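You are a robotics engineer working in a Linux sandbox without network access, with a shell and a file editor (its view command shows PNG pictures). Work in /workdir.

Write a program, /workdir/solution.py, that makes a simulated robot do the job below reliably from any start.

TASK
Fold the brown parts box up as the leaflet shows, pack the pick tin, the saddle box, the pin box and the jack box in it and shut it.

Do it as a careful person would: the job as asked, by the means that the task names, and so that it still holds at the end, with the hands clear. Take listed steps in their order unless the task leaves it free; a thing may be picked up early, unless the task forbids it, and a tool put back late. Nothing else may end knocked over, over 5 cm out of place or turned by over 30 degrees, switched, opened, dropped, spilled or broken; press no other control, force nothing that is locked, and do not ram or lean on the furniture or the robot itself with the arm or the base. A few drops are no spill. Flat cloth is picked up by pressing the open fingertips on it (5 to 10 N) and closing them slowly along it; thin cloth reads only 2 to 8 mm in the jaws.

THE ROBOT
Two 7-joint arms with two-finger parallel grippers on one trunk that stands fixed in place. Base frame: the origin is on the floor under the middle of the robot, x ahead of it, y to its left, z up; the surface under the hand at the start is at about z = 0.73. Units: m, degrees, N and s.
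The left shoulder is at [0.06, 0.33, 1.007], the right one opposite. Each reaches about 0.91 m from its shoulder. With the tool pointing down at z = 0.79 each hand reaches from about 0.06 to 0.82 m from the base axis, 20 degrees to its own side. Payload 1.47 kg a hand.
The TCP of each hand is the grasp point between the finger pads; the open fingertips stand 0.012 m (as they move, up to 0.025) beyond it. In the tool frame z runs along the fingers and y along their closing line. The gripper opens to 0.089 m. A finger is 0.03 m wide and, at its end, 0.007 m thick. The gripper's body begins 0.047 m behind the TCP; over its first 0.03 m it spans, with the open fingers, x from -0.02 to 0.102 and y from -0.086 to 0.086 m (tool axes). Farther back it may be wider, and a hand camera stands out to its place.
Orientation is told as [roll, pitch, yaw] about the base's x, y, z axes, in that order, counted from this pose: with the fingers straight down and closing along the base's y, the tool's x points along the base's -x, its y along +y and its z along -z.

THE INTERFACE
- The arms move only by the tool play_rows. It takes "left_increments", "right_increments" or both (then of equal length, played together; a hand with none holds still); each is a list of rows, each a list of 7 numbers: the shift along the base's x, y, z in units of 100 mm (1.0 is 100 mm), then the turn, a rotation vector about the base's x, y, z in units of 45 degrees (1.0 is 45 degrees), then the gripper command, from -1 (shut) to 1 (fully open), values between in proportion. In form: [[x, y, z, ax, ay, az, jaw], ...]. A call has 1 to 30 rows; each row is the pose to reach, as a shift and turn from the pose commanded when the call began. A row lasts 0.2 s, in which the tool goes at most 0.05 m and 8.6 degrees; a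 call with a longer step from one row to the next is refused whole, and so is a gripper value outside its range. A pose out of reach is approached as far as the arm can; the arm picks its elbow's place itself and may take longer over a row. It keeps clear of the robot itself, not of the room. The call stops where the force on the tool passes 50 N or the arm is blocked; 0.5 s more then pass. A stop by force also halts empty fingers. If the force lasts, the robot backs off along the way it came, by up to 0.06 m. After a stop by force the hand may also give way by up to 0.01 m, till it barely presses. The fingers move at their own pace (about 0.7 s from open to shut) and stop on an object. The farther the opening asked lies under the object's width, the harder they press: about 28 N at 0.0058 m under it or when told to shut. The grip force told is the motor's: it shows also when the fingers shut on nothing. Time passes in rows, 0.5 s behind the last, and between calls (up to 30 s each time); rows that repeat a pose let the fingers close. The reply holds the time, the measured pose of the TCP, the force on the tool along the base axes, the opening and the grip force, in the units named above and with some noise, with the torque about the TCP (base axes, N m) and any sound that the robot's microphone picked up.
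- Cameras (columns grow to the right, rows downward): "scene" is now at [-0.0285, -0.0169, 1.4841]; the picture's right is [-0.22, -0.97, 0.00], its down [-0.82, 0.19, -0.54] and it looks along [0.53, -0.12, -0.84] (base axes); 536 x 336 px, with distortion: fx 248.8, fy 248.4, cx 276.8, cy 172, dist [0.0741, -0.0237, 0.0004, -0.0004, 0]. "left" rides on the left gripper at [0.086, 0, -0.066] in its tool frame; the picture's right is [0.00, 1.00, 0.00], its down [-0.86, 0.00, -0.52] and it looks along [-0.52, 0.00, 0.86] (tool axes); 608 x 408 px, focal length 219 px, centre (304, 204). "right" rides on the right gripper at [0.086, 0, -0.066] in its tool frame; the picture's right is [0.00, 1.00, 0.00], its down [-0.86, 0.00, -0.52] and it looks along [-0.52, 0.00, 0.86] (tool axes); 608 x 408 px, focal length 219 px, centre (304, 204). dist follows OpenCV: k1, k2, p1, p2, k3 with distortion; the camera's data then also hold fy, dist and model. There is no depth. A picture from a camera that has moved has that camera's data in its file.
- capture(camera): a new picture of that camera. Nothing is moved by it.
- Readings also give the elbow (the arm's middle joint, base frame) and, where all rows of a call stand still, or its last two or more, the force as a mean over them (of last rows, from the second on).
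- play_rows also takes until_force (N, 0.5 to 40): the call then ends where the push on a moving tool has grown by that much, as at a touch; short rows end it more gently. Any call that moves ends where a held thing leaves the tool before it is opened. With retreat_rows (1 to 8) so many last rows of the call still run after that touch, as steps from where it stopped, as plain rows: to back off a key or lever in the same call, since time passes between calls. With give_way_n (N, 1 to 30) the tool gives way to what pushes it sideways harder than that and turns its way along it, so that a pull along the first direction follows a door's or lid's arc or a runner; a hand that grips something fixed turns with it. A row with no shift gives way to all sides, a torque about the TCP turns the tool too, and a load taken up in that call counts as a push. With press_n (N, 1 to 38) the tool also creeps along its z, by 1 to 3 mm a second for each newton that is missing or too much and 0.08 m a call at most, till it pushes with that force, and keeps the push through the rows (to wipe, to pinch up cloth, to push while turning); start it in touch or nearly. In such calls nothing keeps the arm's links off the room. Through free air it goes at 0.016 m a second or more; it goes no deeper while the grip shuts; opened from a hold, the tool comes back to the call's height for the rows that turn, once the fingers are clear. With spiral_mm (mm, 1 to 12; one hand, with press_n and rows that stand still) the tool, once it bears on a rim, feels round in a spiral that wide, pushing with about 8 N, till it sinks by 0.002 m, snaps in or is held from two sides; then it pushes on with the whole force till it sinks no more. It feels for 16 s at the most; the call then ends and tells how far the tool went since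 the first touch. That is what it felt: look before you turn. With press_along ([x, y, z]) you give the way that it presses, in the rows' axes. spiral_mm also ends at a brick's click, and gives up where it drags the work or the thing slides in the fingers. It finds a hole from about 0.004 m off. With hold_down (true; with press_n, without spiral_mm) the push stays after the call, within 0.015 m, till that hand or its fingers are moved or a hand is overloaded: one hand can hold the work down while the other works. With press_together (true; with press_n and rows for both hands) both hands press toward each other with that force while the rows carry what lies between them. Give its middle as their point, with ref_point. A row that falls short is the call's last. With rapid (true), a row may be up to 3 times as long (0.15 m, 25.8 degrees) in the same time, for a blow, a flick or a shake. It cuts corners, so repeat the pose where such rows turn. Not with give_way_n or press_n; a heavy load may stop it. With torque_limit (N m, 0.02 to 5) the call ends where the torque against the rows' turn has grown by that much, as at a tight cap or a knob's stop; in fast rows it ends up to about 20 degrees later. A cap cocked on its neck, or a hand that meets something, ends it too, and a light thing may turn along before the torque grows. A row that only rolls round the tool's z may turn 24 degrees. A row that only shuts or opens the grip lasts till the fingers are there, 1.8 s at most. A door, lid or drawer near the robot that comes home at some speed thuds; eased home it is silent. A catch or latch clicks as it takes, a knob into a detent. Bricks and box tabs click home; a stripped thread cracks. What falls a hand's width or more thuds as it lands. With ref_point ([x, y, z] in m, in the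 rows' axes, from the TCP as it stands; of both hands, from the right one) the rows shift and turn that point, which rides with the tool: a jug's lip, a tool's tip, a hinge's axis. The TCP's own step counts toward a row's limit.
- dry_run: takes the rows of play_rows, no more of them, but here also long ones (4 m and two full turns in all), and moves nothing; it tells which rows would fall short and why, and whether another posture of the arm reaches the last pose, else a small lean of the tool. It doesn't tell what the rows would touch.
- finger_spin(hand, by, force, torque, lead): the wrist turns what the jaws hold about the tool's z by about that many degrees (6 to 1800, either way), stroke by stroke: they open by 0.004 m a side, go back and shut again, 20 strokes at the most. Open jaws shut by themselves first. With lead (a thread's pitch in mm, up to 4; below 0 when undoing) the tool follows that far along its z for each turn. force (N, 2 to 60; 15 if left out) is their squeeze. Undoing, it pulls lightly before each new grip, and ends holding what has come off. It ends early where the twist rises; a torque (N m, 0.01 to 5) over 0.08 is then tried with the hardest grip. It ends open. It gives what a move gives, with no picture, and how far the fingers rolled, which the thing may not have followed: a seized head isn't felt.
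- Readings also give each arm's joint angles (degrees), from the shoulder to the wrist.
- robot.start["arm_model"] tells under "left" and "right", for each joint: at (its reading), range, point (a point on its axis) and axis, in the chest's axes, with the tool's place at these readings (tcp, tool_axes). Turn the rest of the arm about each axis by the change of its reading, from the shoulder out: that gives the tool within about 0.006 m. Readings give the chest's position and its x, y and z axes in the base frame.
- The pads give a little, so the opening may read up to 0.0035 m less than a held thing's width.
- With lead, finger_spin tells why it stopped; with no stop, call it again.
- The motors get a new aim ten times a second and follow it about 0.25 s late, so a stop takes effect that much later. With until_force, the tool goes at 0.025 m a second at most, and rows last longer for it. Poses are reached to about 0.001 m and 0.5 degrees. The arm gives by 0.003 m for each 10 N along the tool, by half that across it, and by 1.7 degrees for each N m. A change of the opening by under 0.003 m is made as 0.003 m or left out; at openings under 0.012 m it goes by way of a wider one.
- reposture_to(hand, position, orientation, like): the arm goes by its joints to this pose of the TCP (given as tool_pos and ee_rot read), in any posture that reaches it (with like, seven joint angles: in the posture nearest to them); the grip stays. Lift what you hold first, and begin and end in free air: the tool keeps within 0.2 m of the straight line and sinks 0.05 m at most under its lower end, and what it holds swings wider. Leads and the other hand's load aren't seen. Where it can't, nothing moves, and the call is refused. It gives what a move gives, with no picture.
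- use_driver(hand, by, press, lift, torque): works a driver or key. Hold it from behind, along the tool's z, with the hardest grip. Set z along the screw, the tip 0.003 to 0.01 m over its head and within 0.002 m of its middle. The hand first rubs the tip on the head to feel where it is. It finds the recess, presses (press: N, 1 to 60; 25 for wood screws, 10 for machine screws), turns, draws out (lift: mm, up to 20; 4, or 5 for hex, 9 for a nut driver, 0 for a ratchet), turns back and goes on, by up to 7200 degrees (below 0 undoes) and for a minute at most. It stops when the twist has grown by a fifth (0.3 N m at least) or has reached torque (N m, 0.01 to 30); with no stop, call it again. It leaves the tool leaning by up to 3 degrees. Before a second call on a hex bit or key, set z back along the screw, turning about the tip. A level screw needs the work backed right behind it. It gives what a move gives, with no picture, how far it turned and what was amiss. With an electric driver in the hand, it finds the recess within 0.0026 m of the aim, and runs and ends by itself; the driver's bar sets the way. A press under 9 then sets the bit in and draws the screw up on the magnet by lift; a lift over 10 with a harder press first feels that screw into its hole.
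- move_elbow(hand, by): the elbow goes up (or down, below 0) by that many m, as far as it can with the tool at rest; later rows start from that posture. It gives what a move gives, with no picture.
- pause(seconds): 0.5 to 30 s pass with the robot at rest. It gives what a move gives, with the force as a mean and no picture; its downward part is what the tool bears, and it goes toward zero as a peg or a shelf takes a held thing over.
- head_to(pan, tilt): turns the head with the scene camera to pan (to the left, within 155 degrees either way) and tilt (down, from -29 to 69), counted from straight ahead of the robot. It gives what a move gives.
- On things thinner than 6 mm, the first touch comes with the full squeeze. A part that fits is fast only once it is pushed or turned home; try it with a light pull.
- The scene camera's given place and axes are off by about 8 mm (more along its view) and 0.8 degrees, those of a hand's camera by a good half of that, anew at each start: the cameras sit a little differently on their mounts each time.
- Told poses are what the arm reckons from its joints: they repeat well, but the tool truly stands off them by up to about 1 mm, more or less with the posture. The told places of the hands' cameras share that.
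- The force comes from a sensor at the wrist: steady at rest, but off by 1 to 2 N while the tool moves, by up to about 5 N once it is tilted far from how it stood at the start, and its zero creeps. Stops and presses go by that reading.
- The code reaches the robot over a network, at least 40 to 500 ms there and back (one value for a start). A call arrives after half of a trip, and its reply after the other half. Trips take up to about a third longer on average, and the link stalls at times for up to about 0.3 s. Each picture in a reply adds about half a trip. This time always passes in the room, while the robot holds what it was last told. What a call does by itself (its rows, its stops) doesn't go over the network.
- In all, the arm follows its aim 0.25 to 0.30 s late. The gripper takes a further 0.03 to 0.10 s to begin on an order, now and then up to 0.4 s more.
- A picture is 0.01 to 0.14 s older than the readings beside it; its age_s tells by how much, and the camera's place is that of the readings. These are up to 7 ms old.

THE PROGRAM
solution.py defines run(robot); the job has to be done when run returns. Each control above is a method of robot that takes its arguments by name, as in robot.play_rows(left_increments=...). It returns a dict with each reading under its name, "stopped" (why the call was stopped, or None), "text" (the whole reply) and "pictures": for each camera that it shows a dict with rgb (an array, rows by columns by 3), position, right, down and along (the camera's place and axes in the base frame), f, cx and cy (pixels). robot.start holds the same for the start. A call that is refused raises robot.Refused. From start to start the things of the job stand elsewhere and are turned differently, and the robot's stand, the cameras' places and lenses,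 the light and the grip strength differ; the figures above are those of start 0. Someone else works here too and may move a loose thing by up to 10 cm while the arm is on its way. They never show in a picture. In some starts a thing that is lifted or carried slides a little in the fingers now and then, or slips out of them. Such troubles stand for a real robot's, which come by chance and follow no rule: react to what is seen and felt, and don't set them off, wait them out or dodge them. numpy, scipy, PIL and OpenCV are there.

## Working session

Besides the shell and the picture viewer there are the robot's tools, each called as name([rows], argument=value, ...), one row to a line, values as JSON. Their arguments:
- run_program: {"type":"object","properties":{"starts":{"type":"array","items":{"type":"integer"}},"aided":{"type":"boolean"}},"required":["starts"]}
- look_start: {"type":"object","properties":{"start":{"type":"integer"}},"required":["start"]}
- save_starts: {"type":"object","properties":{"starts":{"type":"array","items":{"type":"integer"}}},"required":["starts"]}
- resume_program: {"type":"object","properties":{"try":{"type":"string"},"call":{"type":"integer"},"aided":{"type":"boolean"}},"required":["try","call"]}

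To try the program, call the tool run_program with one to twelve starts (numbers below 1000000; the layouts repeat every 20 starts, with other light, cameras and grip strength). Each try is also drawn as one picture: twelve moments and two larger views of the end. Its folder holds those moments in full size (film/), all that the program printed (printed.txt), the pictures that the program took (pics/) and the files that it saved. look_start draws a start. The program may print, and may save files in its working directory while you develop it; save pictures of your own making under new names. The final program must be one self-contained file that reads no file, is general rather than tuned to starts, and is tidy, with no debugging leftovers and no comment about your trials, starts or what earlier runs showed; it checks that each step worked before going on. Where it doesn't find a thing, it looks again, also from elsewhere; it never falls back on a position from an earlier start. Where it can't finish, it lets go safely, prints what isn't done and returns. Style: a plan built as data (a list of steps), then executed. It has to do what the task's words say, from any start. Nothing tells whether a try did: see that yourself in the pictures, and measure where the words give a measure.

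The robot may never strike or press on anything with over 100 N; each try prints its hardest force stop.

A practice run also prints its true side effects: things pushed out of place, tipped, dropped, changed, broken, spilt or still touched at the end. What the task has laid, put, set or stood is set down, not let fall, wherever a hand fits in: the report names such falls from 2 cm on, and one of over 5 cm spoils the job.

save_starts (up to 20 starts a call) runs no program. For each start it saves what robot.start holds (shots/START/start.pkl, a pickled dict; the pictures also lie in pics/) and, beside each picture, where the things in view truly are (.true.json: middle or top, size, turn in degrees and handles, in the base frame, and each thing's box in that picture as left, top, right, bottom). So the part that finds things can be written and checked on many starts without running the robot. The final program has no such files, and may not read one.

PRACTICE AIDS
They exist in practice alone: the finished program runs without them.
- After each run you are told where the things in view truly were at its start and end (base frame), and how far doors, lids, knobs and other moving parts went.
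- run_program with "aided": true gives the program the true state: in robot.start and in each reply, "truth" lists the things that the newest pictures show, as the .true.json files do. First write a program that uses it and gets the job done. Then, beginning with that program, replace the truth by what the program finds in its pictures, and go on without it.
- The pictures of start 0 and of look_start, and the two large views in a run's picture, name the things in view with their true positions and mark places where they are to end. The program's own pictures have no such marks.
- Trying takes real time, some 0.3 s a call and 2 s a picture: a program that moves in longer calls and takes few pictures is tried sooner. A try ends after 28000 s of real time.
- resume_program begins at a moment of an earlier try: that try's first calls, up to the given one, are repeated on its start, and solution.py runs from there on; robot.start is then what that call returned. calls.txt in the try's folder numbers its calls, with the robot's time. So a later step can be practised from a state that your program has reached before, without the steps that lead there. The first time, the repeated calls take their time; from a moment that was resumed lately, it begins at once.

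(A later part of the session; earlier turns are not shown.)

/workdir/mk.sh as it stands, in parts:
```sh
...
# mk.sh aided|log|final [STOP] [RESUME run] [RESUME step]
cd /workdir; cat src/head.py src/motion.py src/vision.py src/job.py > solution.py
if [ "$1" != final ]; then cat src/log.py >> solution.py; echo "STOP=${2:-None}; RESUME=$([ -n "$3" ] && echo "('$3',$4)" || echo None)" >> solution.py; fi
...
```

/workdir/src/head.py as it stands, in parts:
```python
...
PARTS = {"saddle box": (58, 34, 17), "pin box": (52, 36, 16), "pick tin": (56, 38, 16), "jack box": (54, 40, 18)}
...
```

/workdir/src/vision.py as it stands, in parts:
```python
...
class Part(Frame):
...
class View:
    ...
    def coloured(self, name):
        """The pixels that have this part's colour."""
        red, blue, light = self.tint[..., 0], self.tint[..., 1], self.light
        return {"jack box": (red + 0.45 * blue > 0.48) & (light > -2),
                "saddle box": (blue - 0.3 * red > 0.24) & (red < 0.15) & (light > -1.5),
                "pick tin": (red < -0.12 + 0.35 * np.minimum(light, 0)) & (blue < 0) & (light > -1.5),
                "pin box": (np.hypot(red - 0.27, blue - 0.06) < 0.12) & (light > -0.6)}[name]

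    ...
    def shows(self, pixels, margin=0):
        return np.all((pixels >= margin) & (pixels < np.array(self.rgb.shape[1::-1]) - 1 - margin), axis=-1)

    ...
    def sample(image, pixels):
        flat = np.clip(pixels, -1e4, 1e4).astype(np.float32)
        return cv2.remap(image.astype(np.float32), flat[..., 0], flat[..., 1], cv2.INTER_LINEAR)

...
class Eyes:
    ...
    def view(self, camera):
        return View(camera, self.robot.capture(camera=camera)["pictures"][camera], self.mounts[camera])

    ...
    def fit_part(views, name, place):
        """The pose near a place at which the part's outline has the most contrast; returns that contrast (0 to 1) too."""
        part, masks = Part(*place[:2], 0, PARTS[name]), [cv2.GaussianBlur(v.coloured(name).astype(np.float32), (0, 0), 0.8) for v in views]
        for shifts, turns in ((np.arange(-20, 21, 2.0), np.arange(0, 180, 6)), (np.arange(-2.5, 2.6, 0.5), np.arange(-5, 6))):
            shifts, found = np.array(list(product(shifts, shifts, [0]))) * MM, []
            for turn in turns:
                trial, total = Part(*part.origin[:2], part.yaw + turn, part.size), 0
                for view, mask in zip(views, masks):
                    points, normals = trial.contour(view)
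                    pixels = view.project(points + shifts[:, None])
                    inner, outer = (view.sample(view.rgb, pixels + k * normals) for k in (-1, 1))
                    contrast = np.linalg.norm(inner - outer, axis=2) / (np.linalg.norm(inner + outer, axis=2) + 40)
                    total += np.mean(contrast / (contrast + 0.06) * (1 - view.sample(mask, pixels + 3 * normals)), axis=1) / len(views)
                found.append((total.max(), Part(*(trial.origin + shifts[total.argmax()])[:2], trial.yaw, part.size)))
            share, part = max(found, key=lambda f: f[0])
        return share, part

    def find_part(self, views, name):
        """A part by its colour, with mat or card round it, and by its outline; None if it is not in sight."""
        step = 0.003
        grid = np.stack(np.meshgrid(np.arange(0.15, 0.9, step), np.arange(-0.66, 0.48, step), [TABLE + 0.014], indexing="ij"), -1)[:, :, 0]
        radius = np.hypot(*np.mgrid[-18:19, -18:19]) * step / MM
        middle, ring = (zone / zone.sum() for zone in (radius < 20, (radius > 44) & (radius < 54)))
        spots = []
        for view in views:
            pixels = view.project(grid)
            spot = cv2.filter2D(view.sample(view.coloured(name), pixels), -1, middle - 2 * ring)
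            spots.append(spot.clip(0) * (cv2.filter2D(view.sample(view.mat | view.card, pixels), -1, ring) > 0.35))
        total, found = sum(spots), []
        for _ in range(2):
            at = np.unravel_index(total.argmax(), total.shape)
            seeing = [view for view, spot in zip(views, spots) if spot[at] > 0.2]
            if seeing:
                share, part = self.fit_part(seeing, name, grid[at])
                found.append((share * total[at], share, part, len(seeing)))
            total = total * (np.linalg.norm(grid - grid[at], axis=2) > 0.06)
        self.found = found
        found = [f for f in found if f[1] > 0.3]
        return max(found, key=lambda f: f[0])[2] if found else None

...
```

View /workdir/v/a.png

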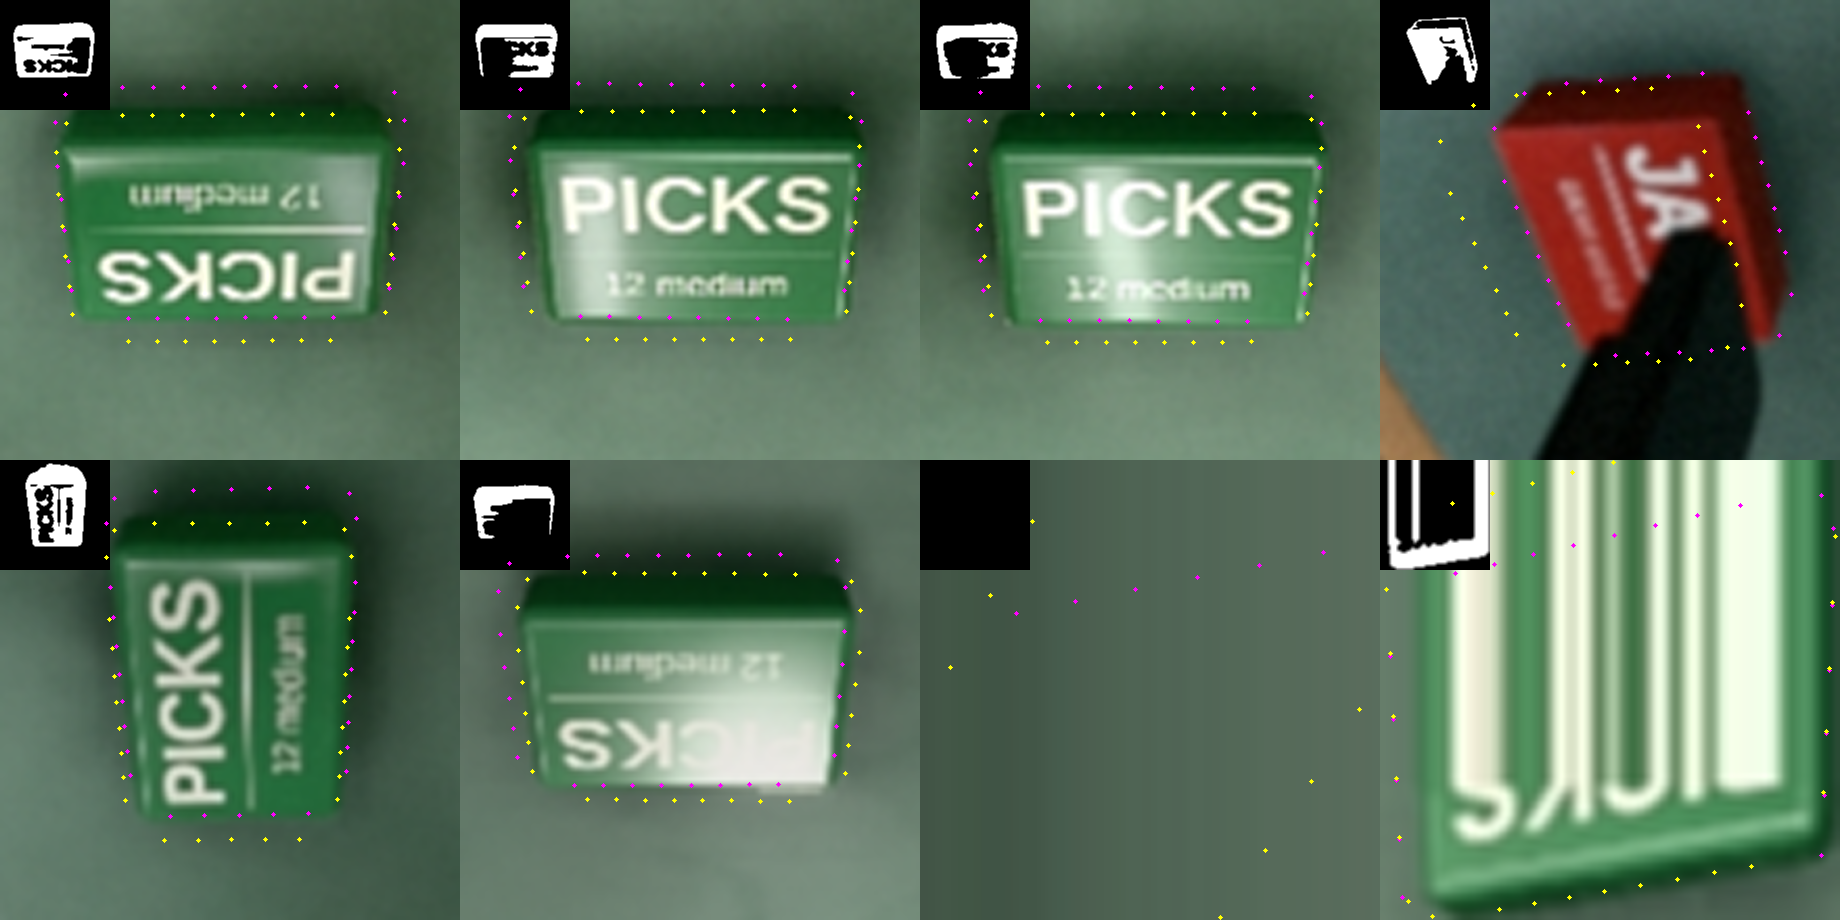

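```bash
cd /workdir && python3 - <<'E'
s=open('src/vision.py').read()
s=s.replace('''        part, masks = Part(*place[:2], 0, PARTS[name]), [cv2.GaussianBlur(v.coloured(name).astype(np.float32), (0, 0), 0.8) for v in views]
''','''        rounding = (2.5, 3, 1.5) if name == "pick tin" else 0
        part = Part(*place[:2], 0, np.subtract(PARTS[name], rounding))
        masks = [cv2.GaussianBlur(view.coloured(name).astype(np.float32), (0, 0), 0.8) for view in views]
''').replace("        return share, part\n","        return share, Part(*part.origin[:2], part.yaw, PARTS[name])\n")
s=s.replace('''            spots.append(spot.clip(0) * (cv2.filter2D(view.sample(view.mat | view.card, pixels), -1, ring) > 0.35))
''','''            whole = cv2.erode(view.shows(pixels).astype(np.uint8), (radius < 38).astype(np.uint8))
            spots.append(spot.clip(0) * whole * (cv2.filter2D(view.sample(view.mat | view.card, pixels), -1, ring) > 0.35))
''')
open('src/vision.py','w').write(s)
E
export OMP_NUM_THREADS=1 OPENBLAS_NUM_THREADS=1; python3 t11.py | sed 's/second.*//' | grep -v "pack.* 3 \[\|time"; python3 t5.py "turn the front" "fold the back ears" "fold the front ears" "crease the wall" "raise the front" | cut -c1-120 | grep "side\|tray\|wall"; echo;  python3 t5.py "press the" "make sure" "fold the lid" "fold the left" "fold the right"| cut -c1-120
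```

```text
074_start9
   1 views: n=9 mean [-0.2 -1.  -0.2 74.1] sd [0.2 0.5 0.6 9.5] minshare 56
   3 views: n=42 mean [-0.9 -1.  -0.  72.2] sd [1.5 1.6 2.1 5.7] minshare 60
077_start2
   23 set the pick tin aside pick tin 1 [-4.5  0.  -2. ] [0.31 0.51 [ 441.5 -224. ] 1]
   88 pack the pick tin pick tin 1 [10.5 -0.5  0. ] [0.35 0.47 [ 460.5 -386.5] 1]
   1 views: n=8 mean [ 1.4  0.1 -0.2 68.4] sd [ 3.9  0.5  0.8 12.4] minshare 47
   3 views: n=39 mean [ 2.3  0.7  0.4 74.4] sd [1.3 2.1 1.7 5.4] minshare 59
077_start4
   23 set the pick tin aside pick tin 1 [0.  3.5 1. ] [0.42 0.59 [672.  -27.5] 1]
   1 views: n=9 mean [-0.1 -0.1  0.1 73.7] sd [1.3 2.  0.6 7.1] minshare 59
   3 views: n=42 mean [-0.8  1.1  0.6 71.9] sd [1.1 2.9 1.8 5.6] minshare 57
077_start6
   4 find the blank pick tin 3 [-14.   -0.5 -66. ] [0.66 0.59 [ 626.  -226.5] 2]
   29 set the pick tin aside pick tin 1 [ 2.   5.5 -3. ] [0.30 0.52 [ 642.  -220.5] 1]
   1 views: n=9 mean [-0.7  0.5 -0.4 68.4] sd [1.  1.8 1.  8.9] minshare 52
   3 views: n=42 mean [-2.5  0.7 -2.  70.8] sd [ 2.   2.9 10.1  5.2] minshare 57
078_start8
   23 set the pick tin aside pick tin 1 [ 6.5  2.5 -1. ] [0.26 0.41 [488.5 -37.5] 1]
   29 set the jack box aside jack box 1 [11.  2.  1.] [0.56 0.70 [ 285. -181.] 1]
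   1 views: n=10 mean [ 2.2  0.4  0.  67.6] sd [ 3.5  1.2  0.6 10.9] minshare 41
   3 views: n=38 mean [ 0.5  1.5  0.1 72.9] sd [1.4 2.3 1.5 6.2] minshare 60
078_start10
   2 find the blank saddle box 3 [-5.5 -3.  -3. ] [0.79 0.80 [ 688.5 -205. ] 1] [0.27 0.53 [ 804.  -574.5] 1]
   25 set the pick tin aside pick tin 3 [-5.   6.5 -3. ] [0.90 0.54 [ 416.  -428.5] 3]
   1 views: n=9 mean [-1.3 -1.1  0.1 74.4] sd [0.2 0.5 0.9 6.9] minshare 60
   3 views: n=38 mean [-2.5 -0.9 -0.4 72.8] sd [1.3 3.4 1.9 7.2] minshare 54
078_start15
   3 find the blank pin box 3 [7. 2. 1.] [0.82 0.82 [640. -21.] 1] [0.28 0.46 [235.  52.] 2]
   13 set the saddle box aside saddle box 3 [6.5 0.5 0. ] [1.98 0.72 [ 356.5 -344.5] 3] [0.35 0.59 [ 712.5 -414. ] 1]
   19 set the pin box aside pin box 3 [ 6.  -0.5  0. ] [2.01 0.68 [ 445.  -344.5] 3] [0.47 0.71 [ 569.5 -424.5] 1]
   21 set the pick tin aside saddle box 3 [ 6.  0. -1.] [1.98 0.73 [ 356. -345.] 3] [0.35 0.59 [ 713.5 -414.5] 1]
   23 set the pick tin aside pick tin 1 [ 9. -3.  5.] [0.26 0.40 [470. -49.] 1]
   25 set the pick tin aside pick tin 3 [ 6.5  4.5 -3. ] [0.99 0.59 [ 355.5 -430.5] 3]
   27 set the jack box aside saddle box 3 [ 6.  0. -1.] [1.91 0.73 [ 356. -345.] 3] [0.36 0.60 [ 713.5 -414. ] 1]
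   28 set the jack box aside pin box 3 [ 6.  -0.5  1. ] [2.01 0.68 [ 445.  -344.5] 3] [0.50 0.71 [ 570.5 -426. ] 1]
   31 set the jack box aside jack box 3 [ 8.  -2.5 -5. ] [1.42 0.77 [ 358.  -527.5] 2]
   1 views: n=4 mean [ 3.6  0.4  1.2 67.3] sd [ 3.1  2.   2.2 16.6] minshare 40
   3 views: n=21 mean [ 4.4  0.3 -0.  72.1] sd [1.9 1.5 1.6 5.9] minshare 59
078_start16
   31 set the pick tin aside pick tin 3 [ 3.5  9.5 -2. ] [0.86 0.53 [ 353.5 -424.5] 3]
   1 views: n=9 mean [ 1.   0.9  0.1 73.3] sd [ 0.3  0.6  0.7 10. ] minshare 49
   3 views: n=42 mean [ 2.   1.8  0.1 71.6] sd [1.7 2.2 1.4 6.9] minshare 53
078_start18
   23 set the pick tin aside pick tin 1 [4.5 2.5 0. ] [0.31 0.47 [ 499.5 -267.5] 1]
   1 views: n=9 mean [ 0.6 -1.3 -0.1 74.9] sd [ 1.5  1.4  0.3 11. ] minshare 47
   3 views: n=42 mean [-0.7 -1.1  0.3 71.7] sd [0.7 1.4 1.7 5.7] minshare 58
Traceback (most recent call last):
  File "/workdir/t5.py", line 9, in <module>
    for v,p,r_,px,nn in E.matches:
                        ^^^^^^^^^
AttributeError: 'Eyes' object has no attribute 'matches'
Traceback (most recent call last):
  File "/workdir/t5.py", line 9, in <module>
    for v,p,r_,px,nn in E.matches:
                        ^^^^^^^^^
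AttributeError: 'Eyes' object has no attribute 'matches'
```

```bash
cd /workdir && ls && wc -l src/*.py && cat mk.sh && cat src/head.py && cat src/motion.py
```

```text
__pycache__
crop.py
dv.py
lg.sh
lib0.py
mk.sh
mock.py
o1.txt
pics
runs
shots
solution.py
src
src_079
src_old
st.sh
start0
t.py
t1.py
t10.py
t11.py
t12.py
t2.py
t3.py
t4.py
t5.py
t6.py
t7.py
t8.py
t9.py
v
   11 src/aided.py
   33 src/head.py
  639 src/job.py
   78 src/log.py
  293 src/motion.py
  473 src/vision.py
 1527 total
#!/bin/bash
# mk.sh aided|log|final [STOP] [RESUME run] [RESUME step]
cd /workdir; cat src/head.py src/motion.py src/vision.py src/job.py > solution.py
if [ "$1" != final ]; then cat src/log.py >> solution.py; echo "STOP=${2:-None}; RESUME=$([ -n "$3" ] && echo "('$3',$4)" || echo None)" >> solution.py; fi
if [ "$1" = aided ]; then cat src/aided.py >> solution.py; fi
if [ "$1" != final ] && [ -f exp.py ]; then cat exp.py >> solution.py; fi
python3 -m py_compile solution.py
"""Folds the parts box as its leaflet shows, packs the four parts and shuts the lid.

The job is the list PLAN at the end of this file. Each step has a test, made on what the cameras and the
fingers report, and is repeated until that test holds. Points in the base frame are in m; points in a Frame
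or at a Hinge are in mm; angles are in degrees.
"""
import re
from collections import namedtuple
from functools import cached_property
from itertools import product

import cv2
import numpy as np
from scipy.spatial.transform import Rotation as Rot

MM = 1e-3
TABLE = 0.73
LEFT, RIGHT = "left", "right"
HANDS = (LEFT, RIGHT)
SIGN = {LEFT: 1, RIGHT: -1}
OTHER = {LEFT: RIGHT, RIGHT: LEFT}
UP = np.array([0.0, 0.0, 1.0])
DOWN = np.diag([-1.0, 1.0, -1.0])
FULL = 0.0889

# Length, width and height of each part, and its place in the box.
PARTS = {"saddle box": (58, 34, 17), "pin box": (52, 36, 16), "pick tin": (56, 38, 16), "jack box": (54, 40, 18)}
SLOTS = {"saddle box": (-36, 28), "pin box": (38, 28), "pick tin": (37, -22), "jack box": (-38, -22)}


class Trouble(Exception):
    """Something did not go as planned; the step is begun again after a new look."""


# ---------------------------------------------------------------- geometry

def rot(axis, angle):
    return Rot.from_euler(axis, angle, degrees=True).as_matrix()


def unit(angle):
    return np.array([np.cos(np.radians(angle)), np.sin(np.radians(angle))])


def bearing(vector):
    return np.degrees(np.arctan2(vector[1], vector[0]))


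def wrap(angle, period=360):
    return (angle + period / 2) % period - period / 2


def tool(yaw, lean=0, toward=0):
    """Axes of a tool that points down, is turned by yaw and leans its body toward a bearing."""
    return rot("z", toward) @ rot("y", lean) @ rot("z", yaw - toward) @ DOWN


def tip_length(gap):
    """How far the fingers' ends stand beyond the TCP at this opening."""
    return np.sqrt(0.055 ** 2 - (0.03547 - (FULL - gap) / 2) ** 2) - 0.03004


class Pose:
    """A hand's pose: the point between the fingers' ends, the tool's axes and the opening."""

    def __init__(self, tip, axes, gap):
        self.tip, self.axes, self.gap = np.array(tip, float), np.array(axes, float), float(gap)

    @property
    def tcp(self):
        return self.tip - self.axes[:, 2] * tip_length(self.gap)

    def shifted(self, by):
        return Pose(self.tip + by, self.axes, self.gap)

    def backed(self, mm):
        return self.shifted(-mm * MM * self.axes[:, 2])

    def opened(self, mm):
        return Pose(self.tip, self.axes, min(mm * MM, FULL))

    def swung(self, point, axis, angle):
        turn = Rot.from_rotvec(np.radians(angle) * np.asarray(axis)).as_matrix()
        return Pose(point + turn @ (self.tip - point), turn @ self.axes, self.gap)

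    def toward(self, other, part):
        turn = Rot.from_rotvec(part * Rot.from_matrix(other.axes @ self.axes.T).as_rotvec()).as_matrix()
        return Pose(self.tip + part * (other.tip - self.tip), turn @ self.axes, self.gap + part * (other.gap - self.gap))


class Frame:
    """A place and a turn on the table."""

    def __init__(self, x, y, yaw):
        self.origin, self.yaw, self.axes = np.array([x, y, TABLE]), yaw, rot("z", yaw)

    def point(self, x, y, z=0):
        return self.origin + self.axes @ np.array([x, y, z]) * MM

    def local(self, point):
        return (point - self.origin) @ self.axes / MM

    def pose(self, x, y, z, axes, gap=0):
        return Pose(self.point(x, y, z), self.axes @ axes, min(gap * MM, FULL))

    def distance(self, other):
        return np.linalg.norm(self.origin - other.origin) / MM


class Hinge:
    """A crease as one hand works on it: d runs outward from the crease, z up from the table.

    The fingers close across the crease, and the hand leans outward.
    """

    def __init__(self, frame, at, outward, hand, flipped=False):
        self.origin, self.hand, self.sign = frame.point(*at), hand, SIGN[hand] * (-1 if flipped else 1)
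        self.out = frame.axes @ np.r_[unit(outward), 0]

    def centred(self, d, z, lean, gap=0):
        """The pose with the middle between the fingers' ends at (d, z)."""
        cos, sin = unit(lean)
        along, across = -(sin * self.out + cos * UP), self.sign * (sin * UP - cos * self.out)
        return Pose(self.origin + (d * self.out + z * UP) * MM, np.c_[np.cross(across, along), across, along], gap * MM)

    def pose(self, d, z, lean, gap):
        """The pose with the outer finger's end at (d, z)."""
        cos, sin = unit(lean)
        return self.centred(d - cos * gap / 2, z + sin * gap / 2, lean, gap)

    def spanning(self, inner, outer):
        """The pose with the two fingers' ends at these points."""
        span = np.subtract(inner, outer)
        return self.pose(*outer, 180 - bearing(span) % 360, np.hypot(*span))

    def under(self, angle, radius, lean, gap=24):
        """The outer finger bears the panel, raised to this angle, from below."""
        return self.pose(*(radius * unit(angle) + 1.5 * unit(angle - 90) + (0, 1.5)), lean, gap)

    def astride(self, angle, gap, radius=22):
        """The fingers lie along both faces of the panel, raised to this angle."""
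        return self.centred(*(radius * unit(angle) + (0, 1.5)), 90 - angle, gap)

    def outer_finger(self, pose):
        """(d, z) of the outer finger's end in this pose."""
        end = (pose.tip - self.sign * pose.axes[:, 1] * pose.gap / 2 - self.origin) / MM
        return np.array([end @ self.out, end[2]])


# ---------------------------------------------------------------- the arms

class Chain:
    """One arm's kinematics, in the base frame."""

    def __init__(self, model, chest, chest_axes):
        self.zero, self.limits = np.radians(model["at"]), np.radians(model["range"])
        self.points = chest + np.array(model["point"]) @ chest_axes
        self.spin = np.array(model["axis"]) @ chest_axes
        self.spin /= np.linalg.norm(self.spin, axis=1)[:, None]
        self.tcp = chest + np.array(model["tcp"]) @ chest_axes
        self.axes = Rot.from_matrix((np.array(model["tool_axes"]) @ chest_axes).T).as_matrix()
        self.shoulder = self.points[0]

    def forward(self, q):
        turns = Rot.from_rotvec(self.spin * (q - self.zero)[:, None]).as_matrix()
        r, t, points, spins = np.eye(3), np.zeros(3), [], []
        for turn, point, spin in zip(turns, self.points, self.spin):
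            points.append(r @ point + t)
            spins.append(r @ spin)
            r, t = r @ turn, t + r @ (point - turn @ point)
        return r @ self.tcp + t, r @ self.axes, np.array(points), np.array(spins)

    def solve(self, pose, q, rest):
        """Joint angles near q that reach the pose, drawn toward the rest posture; None if there are none."""
        weight = np.array([0.3, 0.3, 1.0, 0.0, 0.3, 0.1, 0.02])
        for step in range(60):
            tcp, axes, points, spins = self.forward(q)
            error = np.r_[pose.tcp - tcp, 0.3 * Rot.from_matrix(pose.axes @ axes.T).as_rotvec()]
            if step > 20 and np.linalg.norm(error) < 5e-4:
                return q
            jacobian = np.vstack([np.cross(spins, tcp - points).T, 0.3 * spins.T])
            inverse = jacobian.T @ np.linalg.inv(jacobian @ jacobian.T + 1e-4 * np.eye(6))
            change = inverse @ error + (step < 20) * 0.5 * (np.eye(7) - inverse @ jacobian) @ (weight * (rest - q))
            change *= min(1.0, 0.4 / (np.abs(change).max() + 1e-9))
            q = np.clip(q + change, self.limits[:, 0] + 0.1, self.limits[:, 1] - 0.1)
        return None

    def posture(self, pose):
        """Joint angles with the elbow up, the forearm unrolled and the last joint near its middle, or None."""
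        wrist = pose.tcp - 0.25 * pose.axes[:, 2] - self.shoulder
        rest = np.radians([bearing(wrist) * self.spin[0, 2], 15, 0, 115, 0, 60, 0])
        found = [self.solve(pose, np.r_[rest[:6], roll], rest) for roll in (0, 2, -2)]
        found = [q for q in found if q is not None]
        weight = np.array([0.3, 0.3, 1, 0, 0.5, 0.1, 0.1])
        return np.degrees(min(found, key=lambda q: weight @ (q - rest) ** 2)) if found else None

    def ease(self, pose):
        """How far (degrees) the posture for a pose is from a stretched or folded elbow and from a straight wrist."""
        q = self.posture(pose)
        return -90 if q is None else min(q[3] - 30, 176 - q[3], q[5] + 10)

    def reaches(self, pose):
        """Whether the pose is reached with the elbow still bent and room left in the last joint."""
        q = self.posture(pose)
        return q is not None and q[3] > 50 and abs(q[6]) < 155


class Arms:
    """Moves the hands through poses and keeps track of what they were last told."""

    def __init__(self, robot):
        self.robot, self.last, self.clicks = robot, robot.start, 0
        chest, chest_axes = np.array(self.last["chest position"]), np.array(self.last["chest axes"])
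        self.chain = {h: Chain(self.last["arm_model"][h], chest, chest_axes) for h in HANDS}
        self.aim = {h: self.measured(h) for h in HANDS}

    def measured(self, hand, gap=None):
        axes = Rot.from_euler("xyz", self.last[hand + "_ee_rot"], degrees=True).as_matrix() @ DOWN
        gap = np.clip(self.last[hand + "_opening"], 0, FULL) if gap is None else gap
        return Pose(np.array(self.last[hand + "_tool_pos"]) + axes[:, 2] * tip_length(gap), axes, gap)

    def force(self, hand):
        return np.array(self.last[hand + "_ft_force"])

    def opening(self, hand):
        return self.last[hand + "_opening"] / MM

    def note(self, reply):
        self.last = reply
        self.clicks += "".join(re.findall(r"heard:.*", reply["text"])).count("click")

    def pause(self, seconds):
        self.note(self.robot.pause(seconds=seconds))

    def settle(self, *hands):
        """Takes the measured poses as the aims, as the robot does after a stop."""
        for hand in hands:
            self.aim[hand] = self.measured(hand, self.aim[hand].gap)

    def rows(self, hand, poses):
        base = self.aim[hand]
        return [np.r_[(p.tcp - base.tcp) * 10, Rot.from_matrix(p.axes @ base.axes.T).as_rotvec(degrees=True) / 45,
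                      np.clip(2 * p.gap / FULL - 1, -1, 1)].tolist() for p in poses]

    def play(self, poses, carrying=False, **options):
        """Plays one pose a row. Card that slides off a fingertip is no loss unless the hand is carrying it."""
        while len(next(iter(poses.values()))):
            part, poses = {h: p[:30] for h, p in poses.items()}, {h: p[30:] for h, p in poses.items()}
            self.note(self.robot.play_rows(**{h + "_increments": self.rows(h, p) for h, p in part.items()}, **options))
            self.aim.update({h: p[-1] for h, p in part.items()})
            why = self.last["stopped"] or next((key for key in self.last if "out of reach" in key), None)
            if why or options:
                self.settle(*(HANDS if self.last["stopped"] else part))
            if why and (carrying or options or "left the tool" not in why):
                raise Trouble(why)
            if why:
                row = int(re.search(r"row (\d+)", why).group(1))
                rest = {h: p[min(row, len(p) - 1):] + poses[h] for h, p in part.items()}
                lead = self.between({h: [self.aim[h], p[0]] for h, p in rest.items()}, 0.1, 30)
                poses = {h: lead[h] + p[1:] for h, p in rest.items()}

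    @staticmethod
    def between(ways, speed, turn):
        """Rows along the hands' waypoints, within a speed (m/s) and a rate of turn (degrees/s)."""
        poses = {h: [] for h in ways}
        for i in range(len(next(iter(ways.values()))) - 1):
            seconds = max(max(np.linalg.norm(b.tcp - a.tcp) / speed, np.linalg.norm(b.tip - a.tip) / speed,
                              np.degrees(Rot.from_matrix(b.axes @ a.axes.T).magnitude()) / turn, abs(b.gap - a.gap) / 0.1)
                          for a, b in (w[i:i + 2] for w in ways.values()))
            count = int(np.ceil(seconds / 0.2 - 1e-6))
            for h, w in ways.items():
                poses[h] += [w[i].toward(w[i + 1], (k + 1) / count) for k in range(count)]
        return {h: p or [ways[h][-1]] for h, p in poses.items()}

    def move(self, ways, speed=0.2, turn=40, wait=0, rest=0, **options):
        """Moves each hand through its pose or list of poses, with still rows before (wait) and after (rest)."""
        ways = {h: w if isinstance(w, list) else [w] for h, w in ways.items()}
        poses = self.between({h: [self.aim[h]] + w for h, w in ways.items()}, speed, turn)
        self.play({h: [self.aim[h]] * wait + p + [p[-1]] * rest for h, p in poses.items()}, **options)

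    def lower(self, hand, height):
        """Goes straight down to a height, or until the hand or its load touches something."""
        pose = self.aim[hand]
        poses = self.between({hand: [pose, pose.shifted((height - pose.tip[2]) * UP)]}, 0.025, 40)[hand][:30]
        self.note(self.robot.play_rows(**{hand + "_increments": self.rows(hand, poses)}, until_force=6))
        self.settle(*(HANDS if self.last["stopped"] else [hand]))

    @staticmethod
    def turn_of(hand, axes):
        """The tool's turn about the vertical, counted within the range that this arm's wrist has."""
        _, _, z, w = Rot.from_matrix(axes @ DOWN).as_quat()
        middle = 130 * SIGN[hand]
        return middle + wrap(np.degrees(2 * np.arctan2(z, w)) - middle)

    def way(self, hand, pose, height):
        """Waypoints up to a height (mm), across with the wrist turning the way that it can, and down to the pose."""
        high = [Pose([*p.tip[:2], max(p.tip[2], TABLE + height * MM)], p.axes, p.gap) for p in (self.aim[hand], pose)]
        turns = [self.turn_of(hand, p.axes) for p in high]
        leans = [Pose(p.tip, p.axes @ DOWN @ rot("z", -t), p.gap) for p, t in zip(high, turns)]
        way = []
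        for part in np.linspace(0, 1, 5):
            p = leans[0].toward(leans[1], part)
            way.append(Pose(p.tip, p.axes @ rot("z", np.interp(part, (0, 1), turns)) @ DOWN, p.gap))
        return way + [high[1].toward(pose, 0.85), pose]

    def go(self, poses, height=100, **options):
        self.move({h: self.way(h, p, height) for h, p in poses.items()}, speed=0.22, turn=42, **options)

    def could_go(self, hand, poses):
        """Whether the robot expects to reach each of these poses in turn, from where the hand is now."""
        rows = self.rows(hand, self.way(hand, poses[0], 100) + poses[1:])
        return "fall short" not in self.robot.dry_run(**{hand + "_increments": rows})["text"]

    def straighten(self, hand, pose):
        """Brings the arm by its joints to the pose, in its usual posture, unless it stands so already."""
        like = self.chain[hand].posture(pose)
        if like is None or np.abs(like - self.last[hand + "_joint angles"]).max() < 12:
            return
        tcp = Pose(pose.tip, pose.axes, self.aim[hand].gap).tcp
        angles = Rot.from_matrix(pose.axes @ DOWN).as_euler("xyz", degrees=True)
        try:
            self.note(self.robot.reposture_to(hand=hand, position=tcp.tolist(), orientation=angles.tolist(), like=like.tolist()))
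        except self.robot.Refused:
            return
        self.settle(hand)
```

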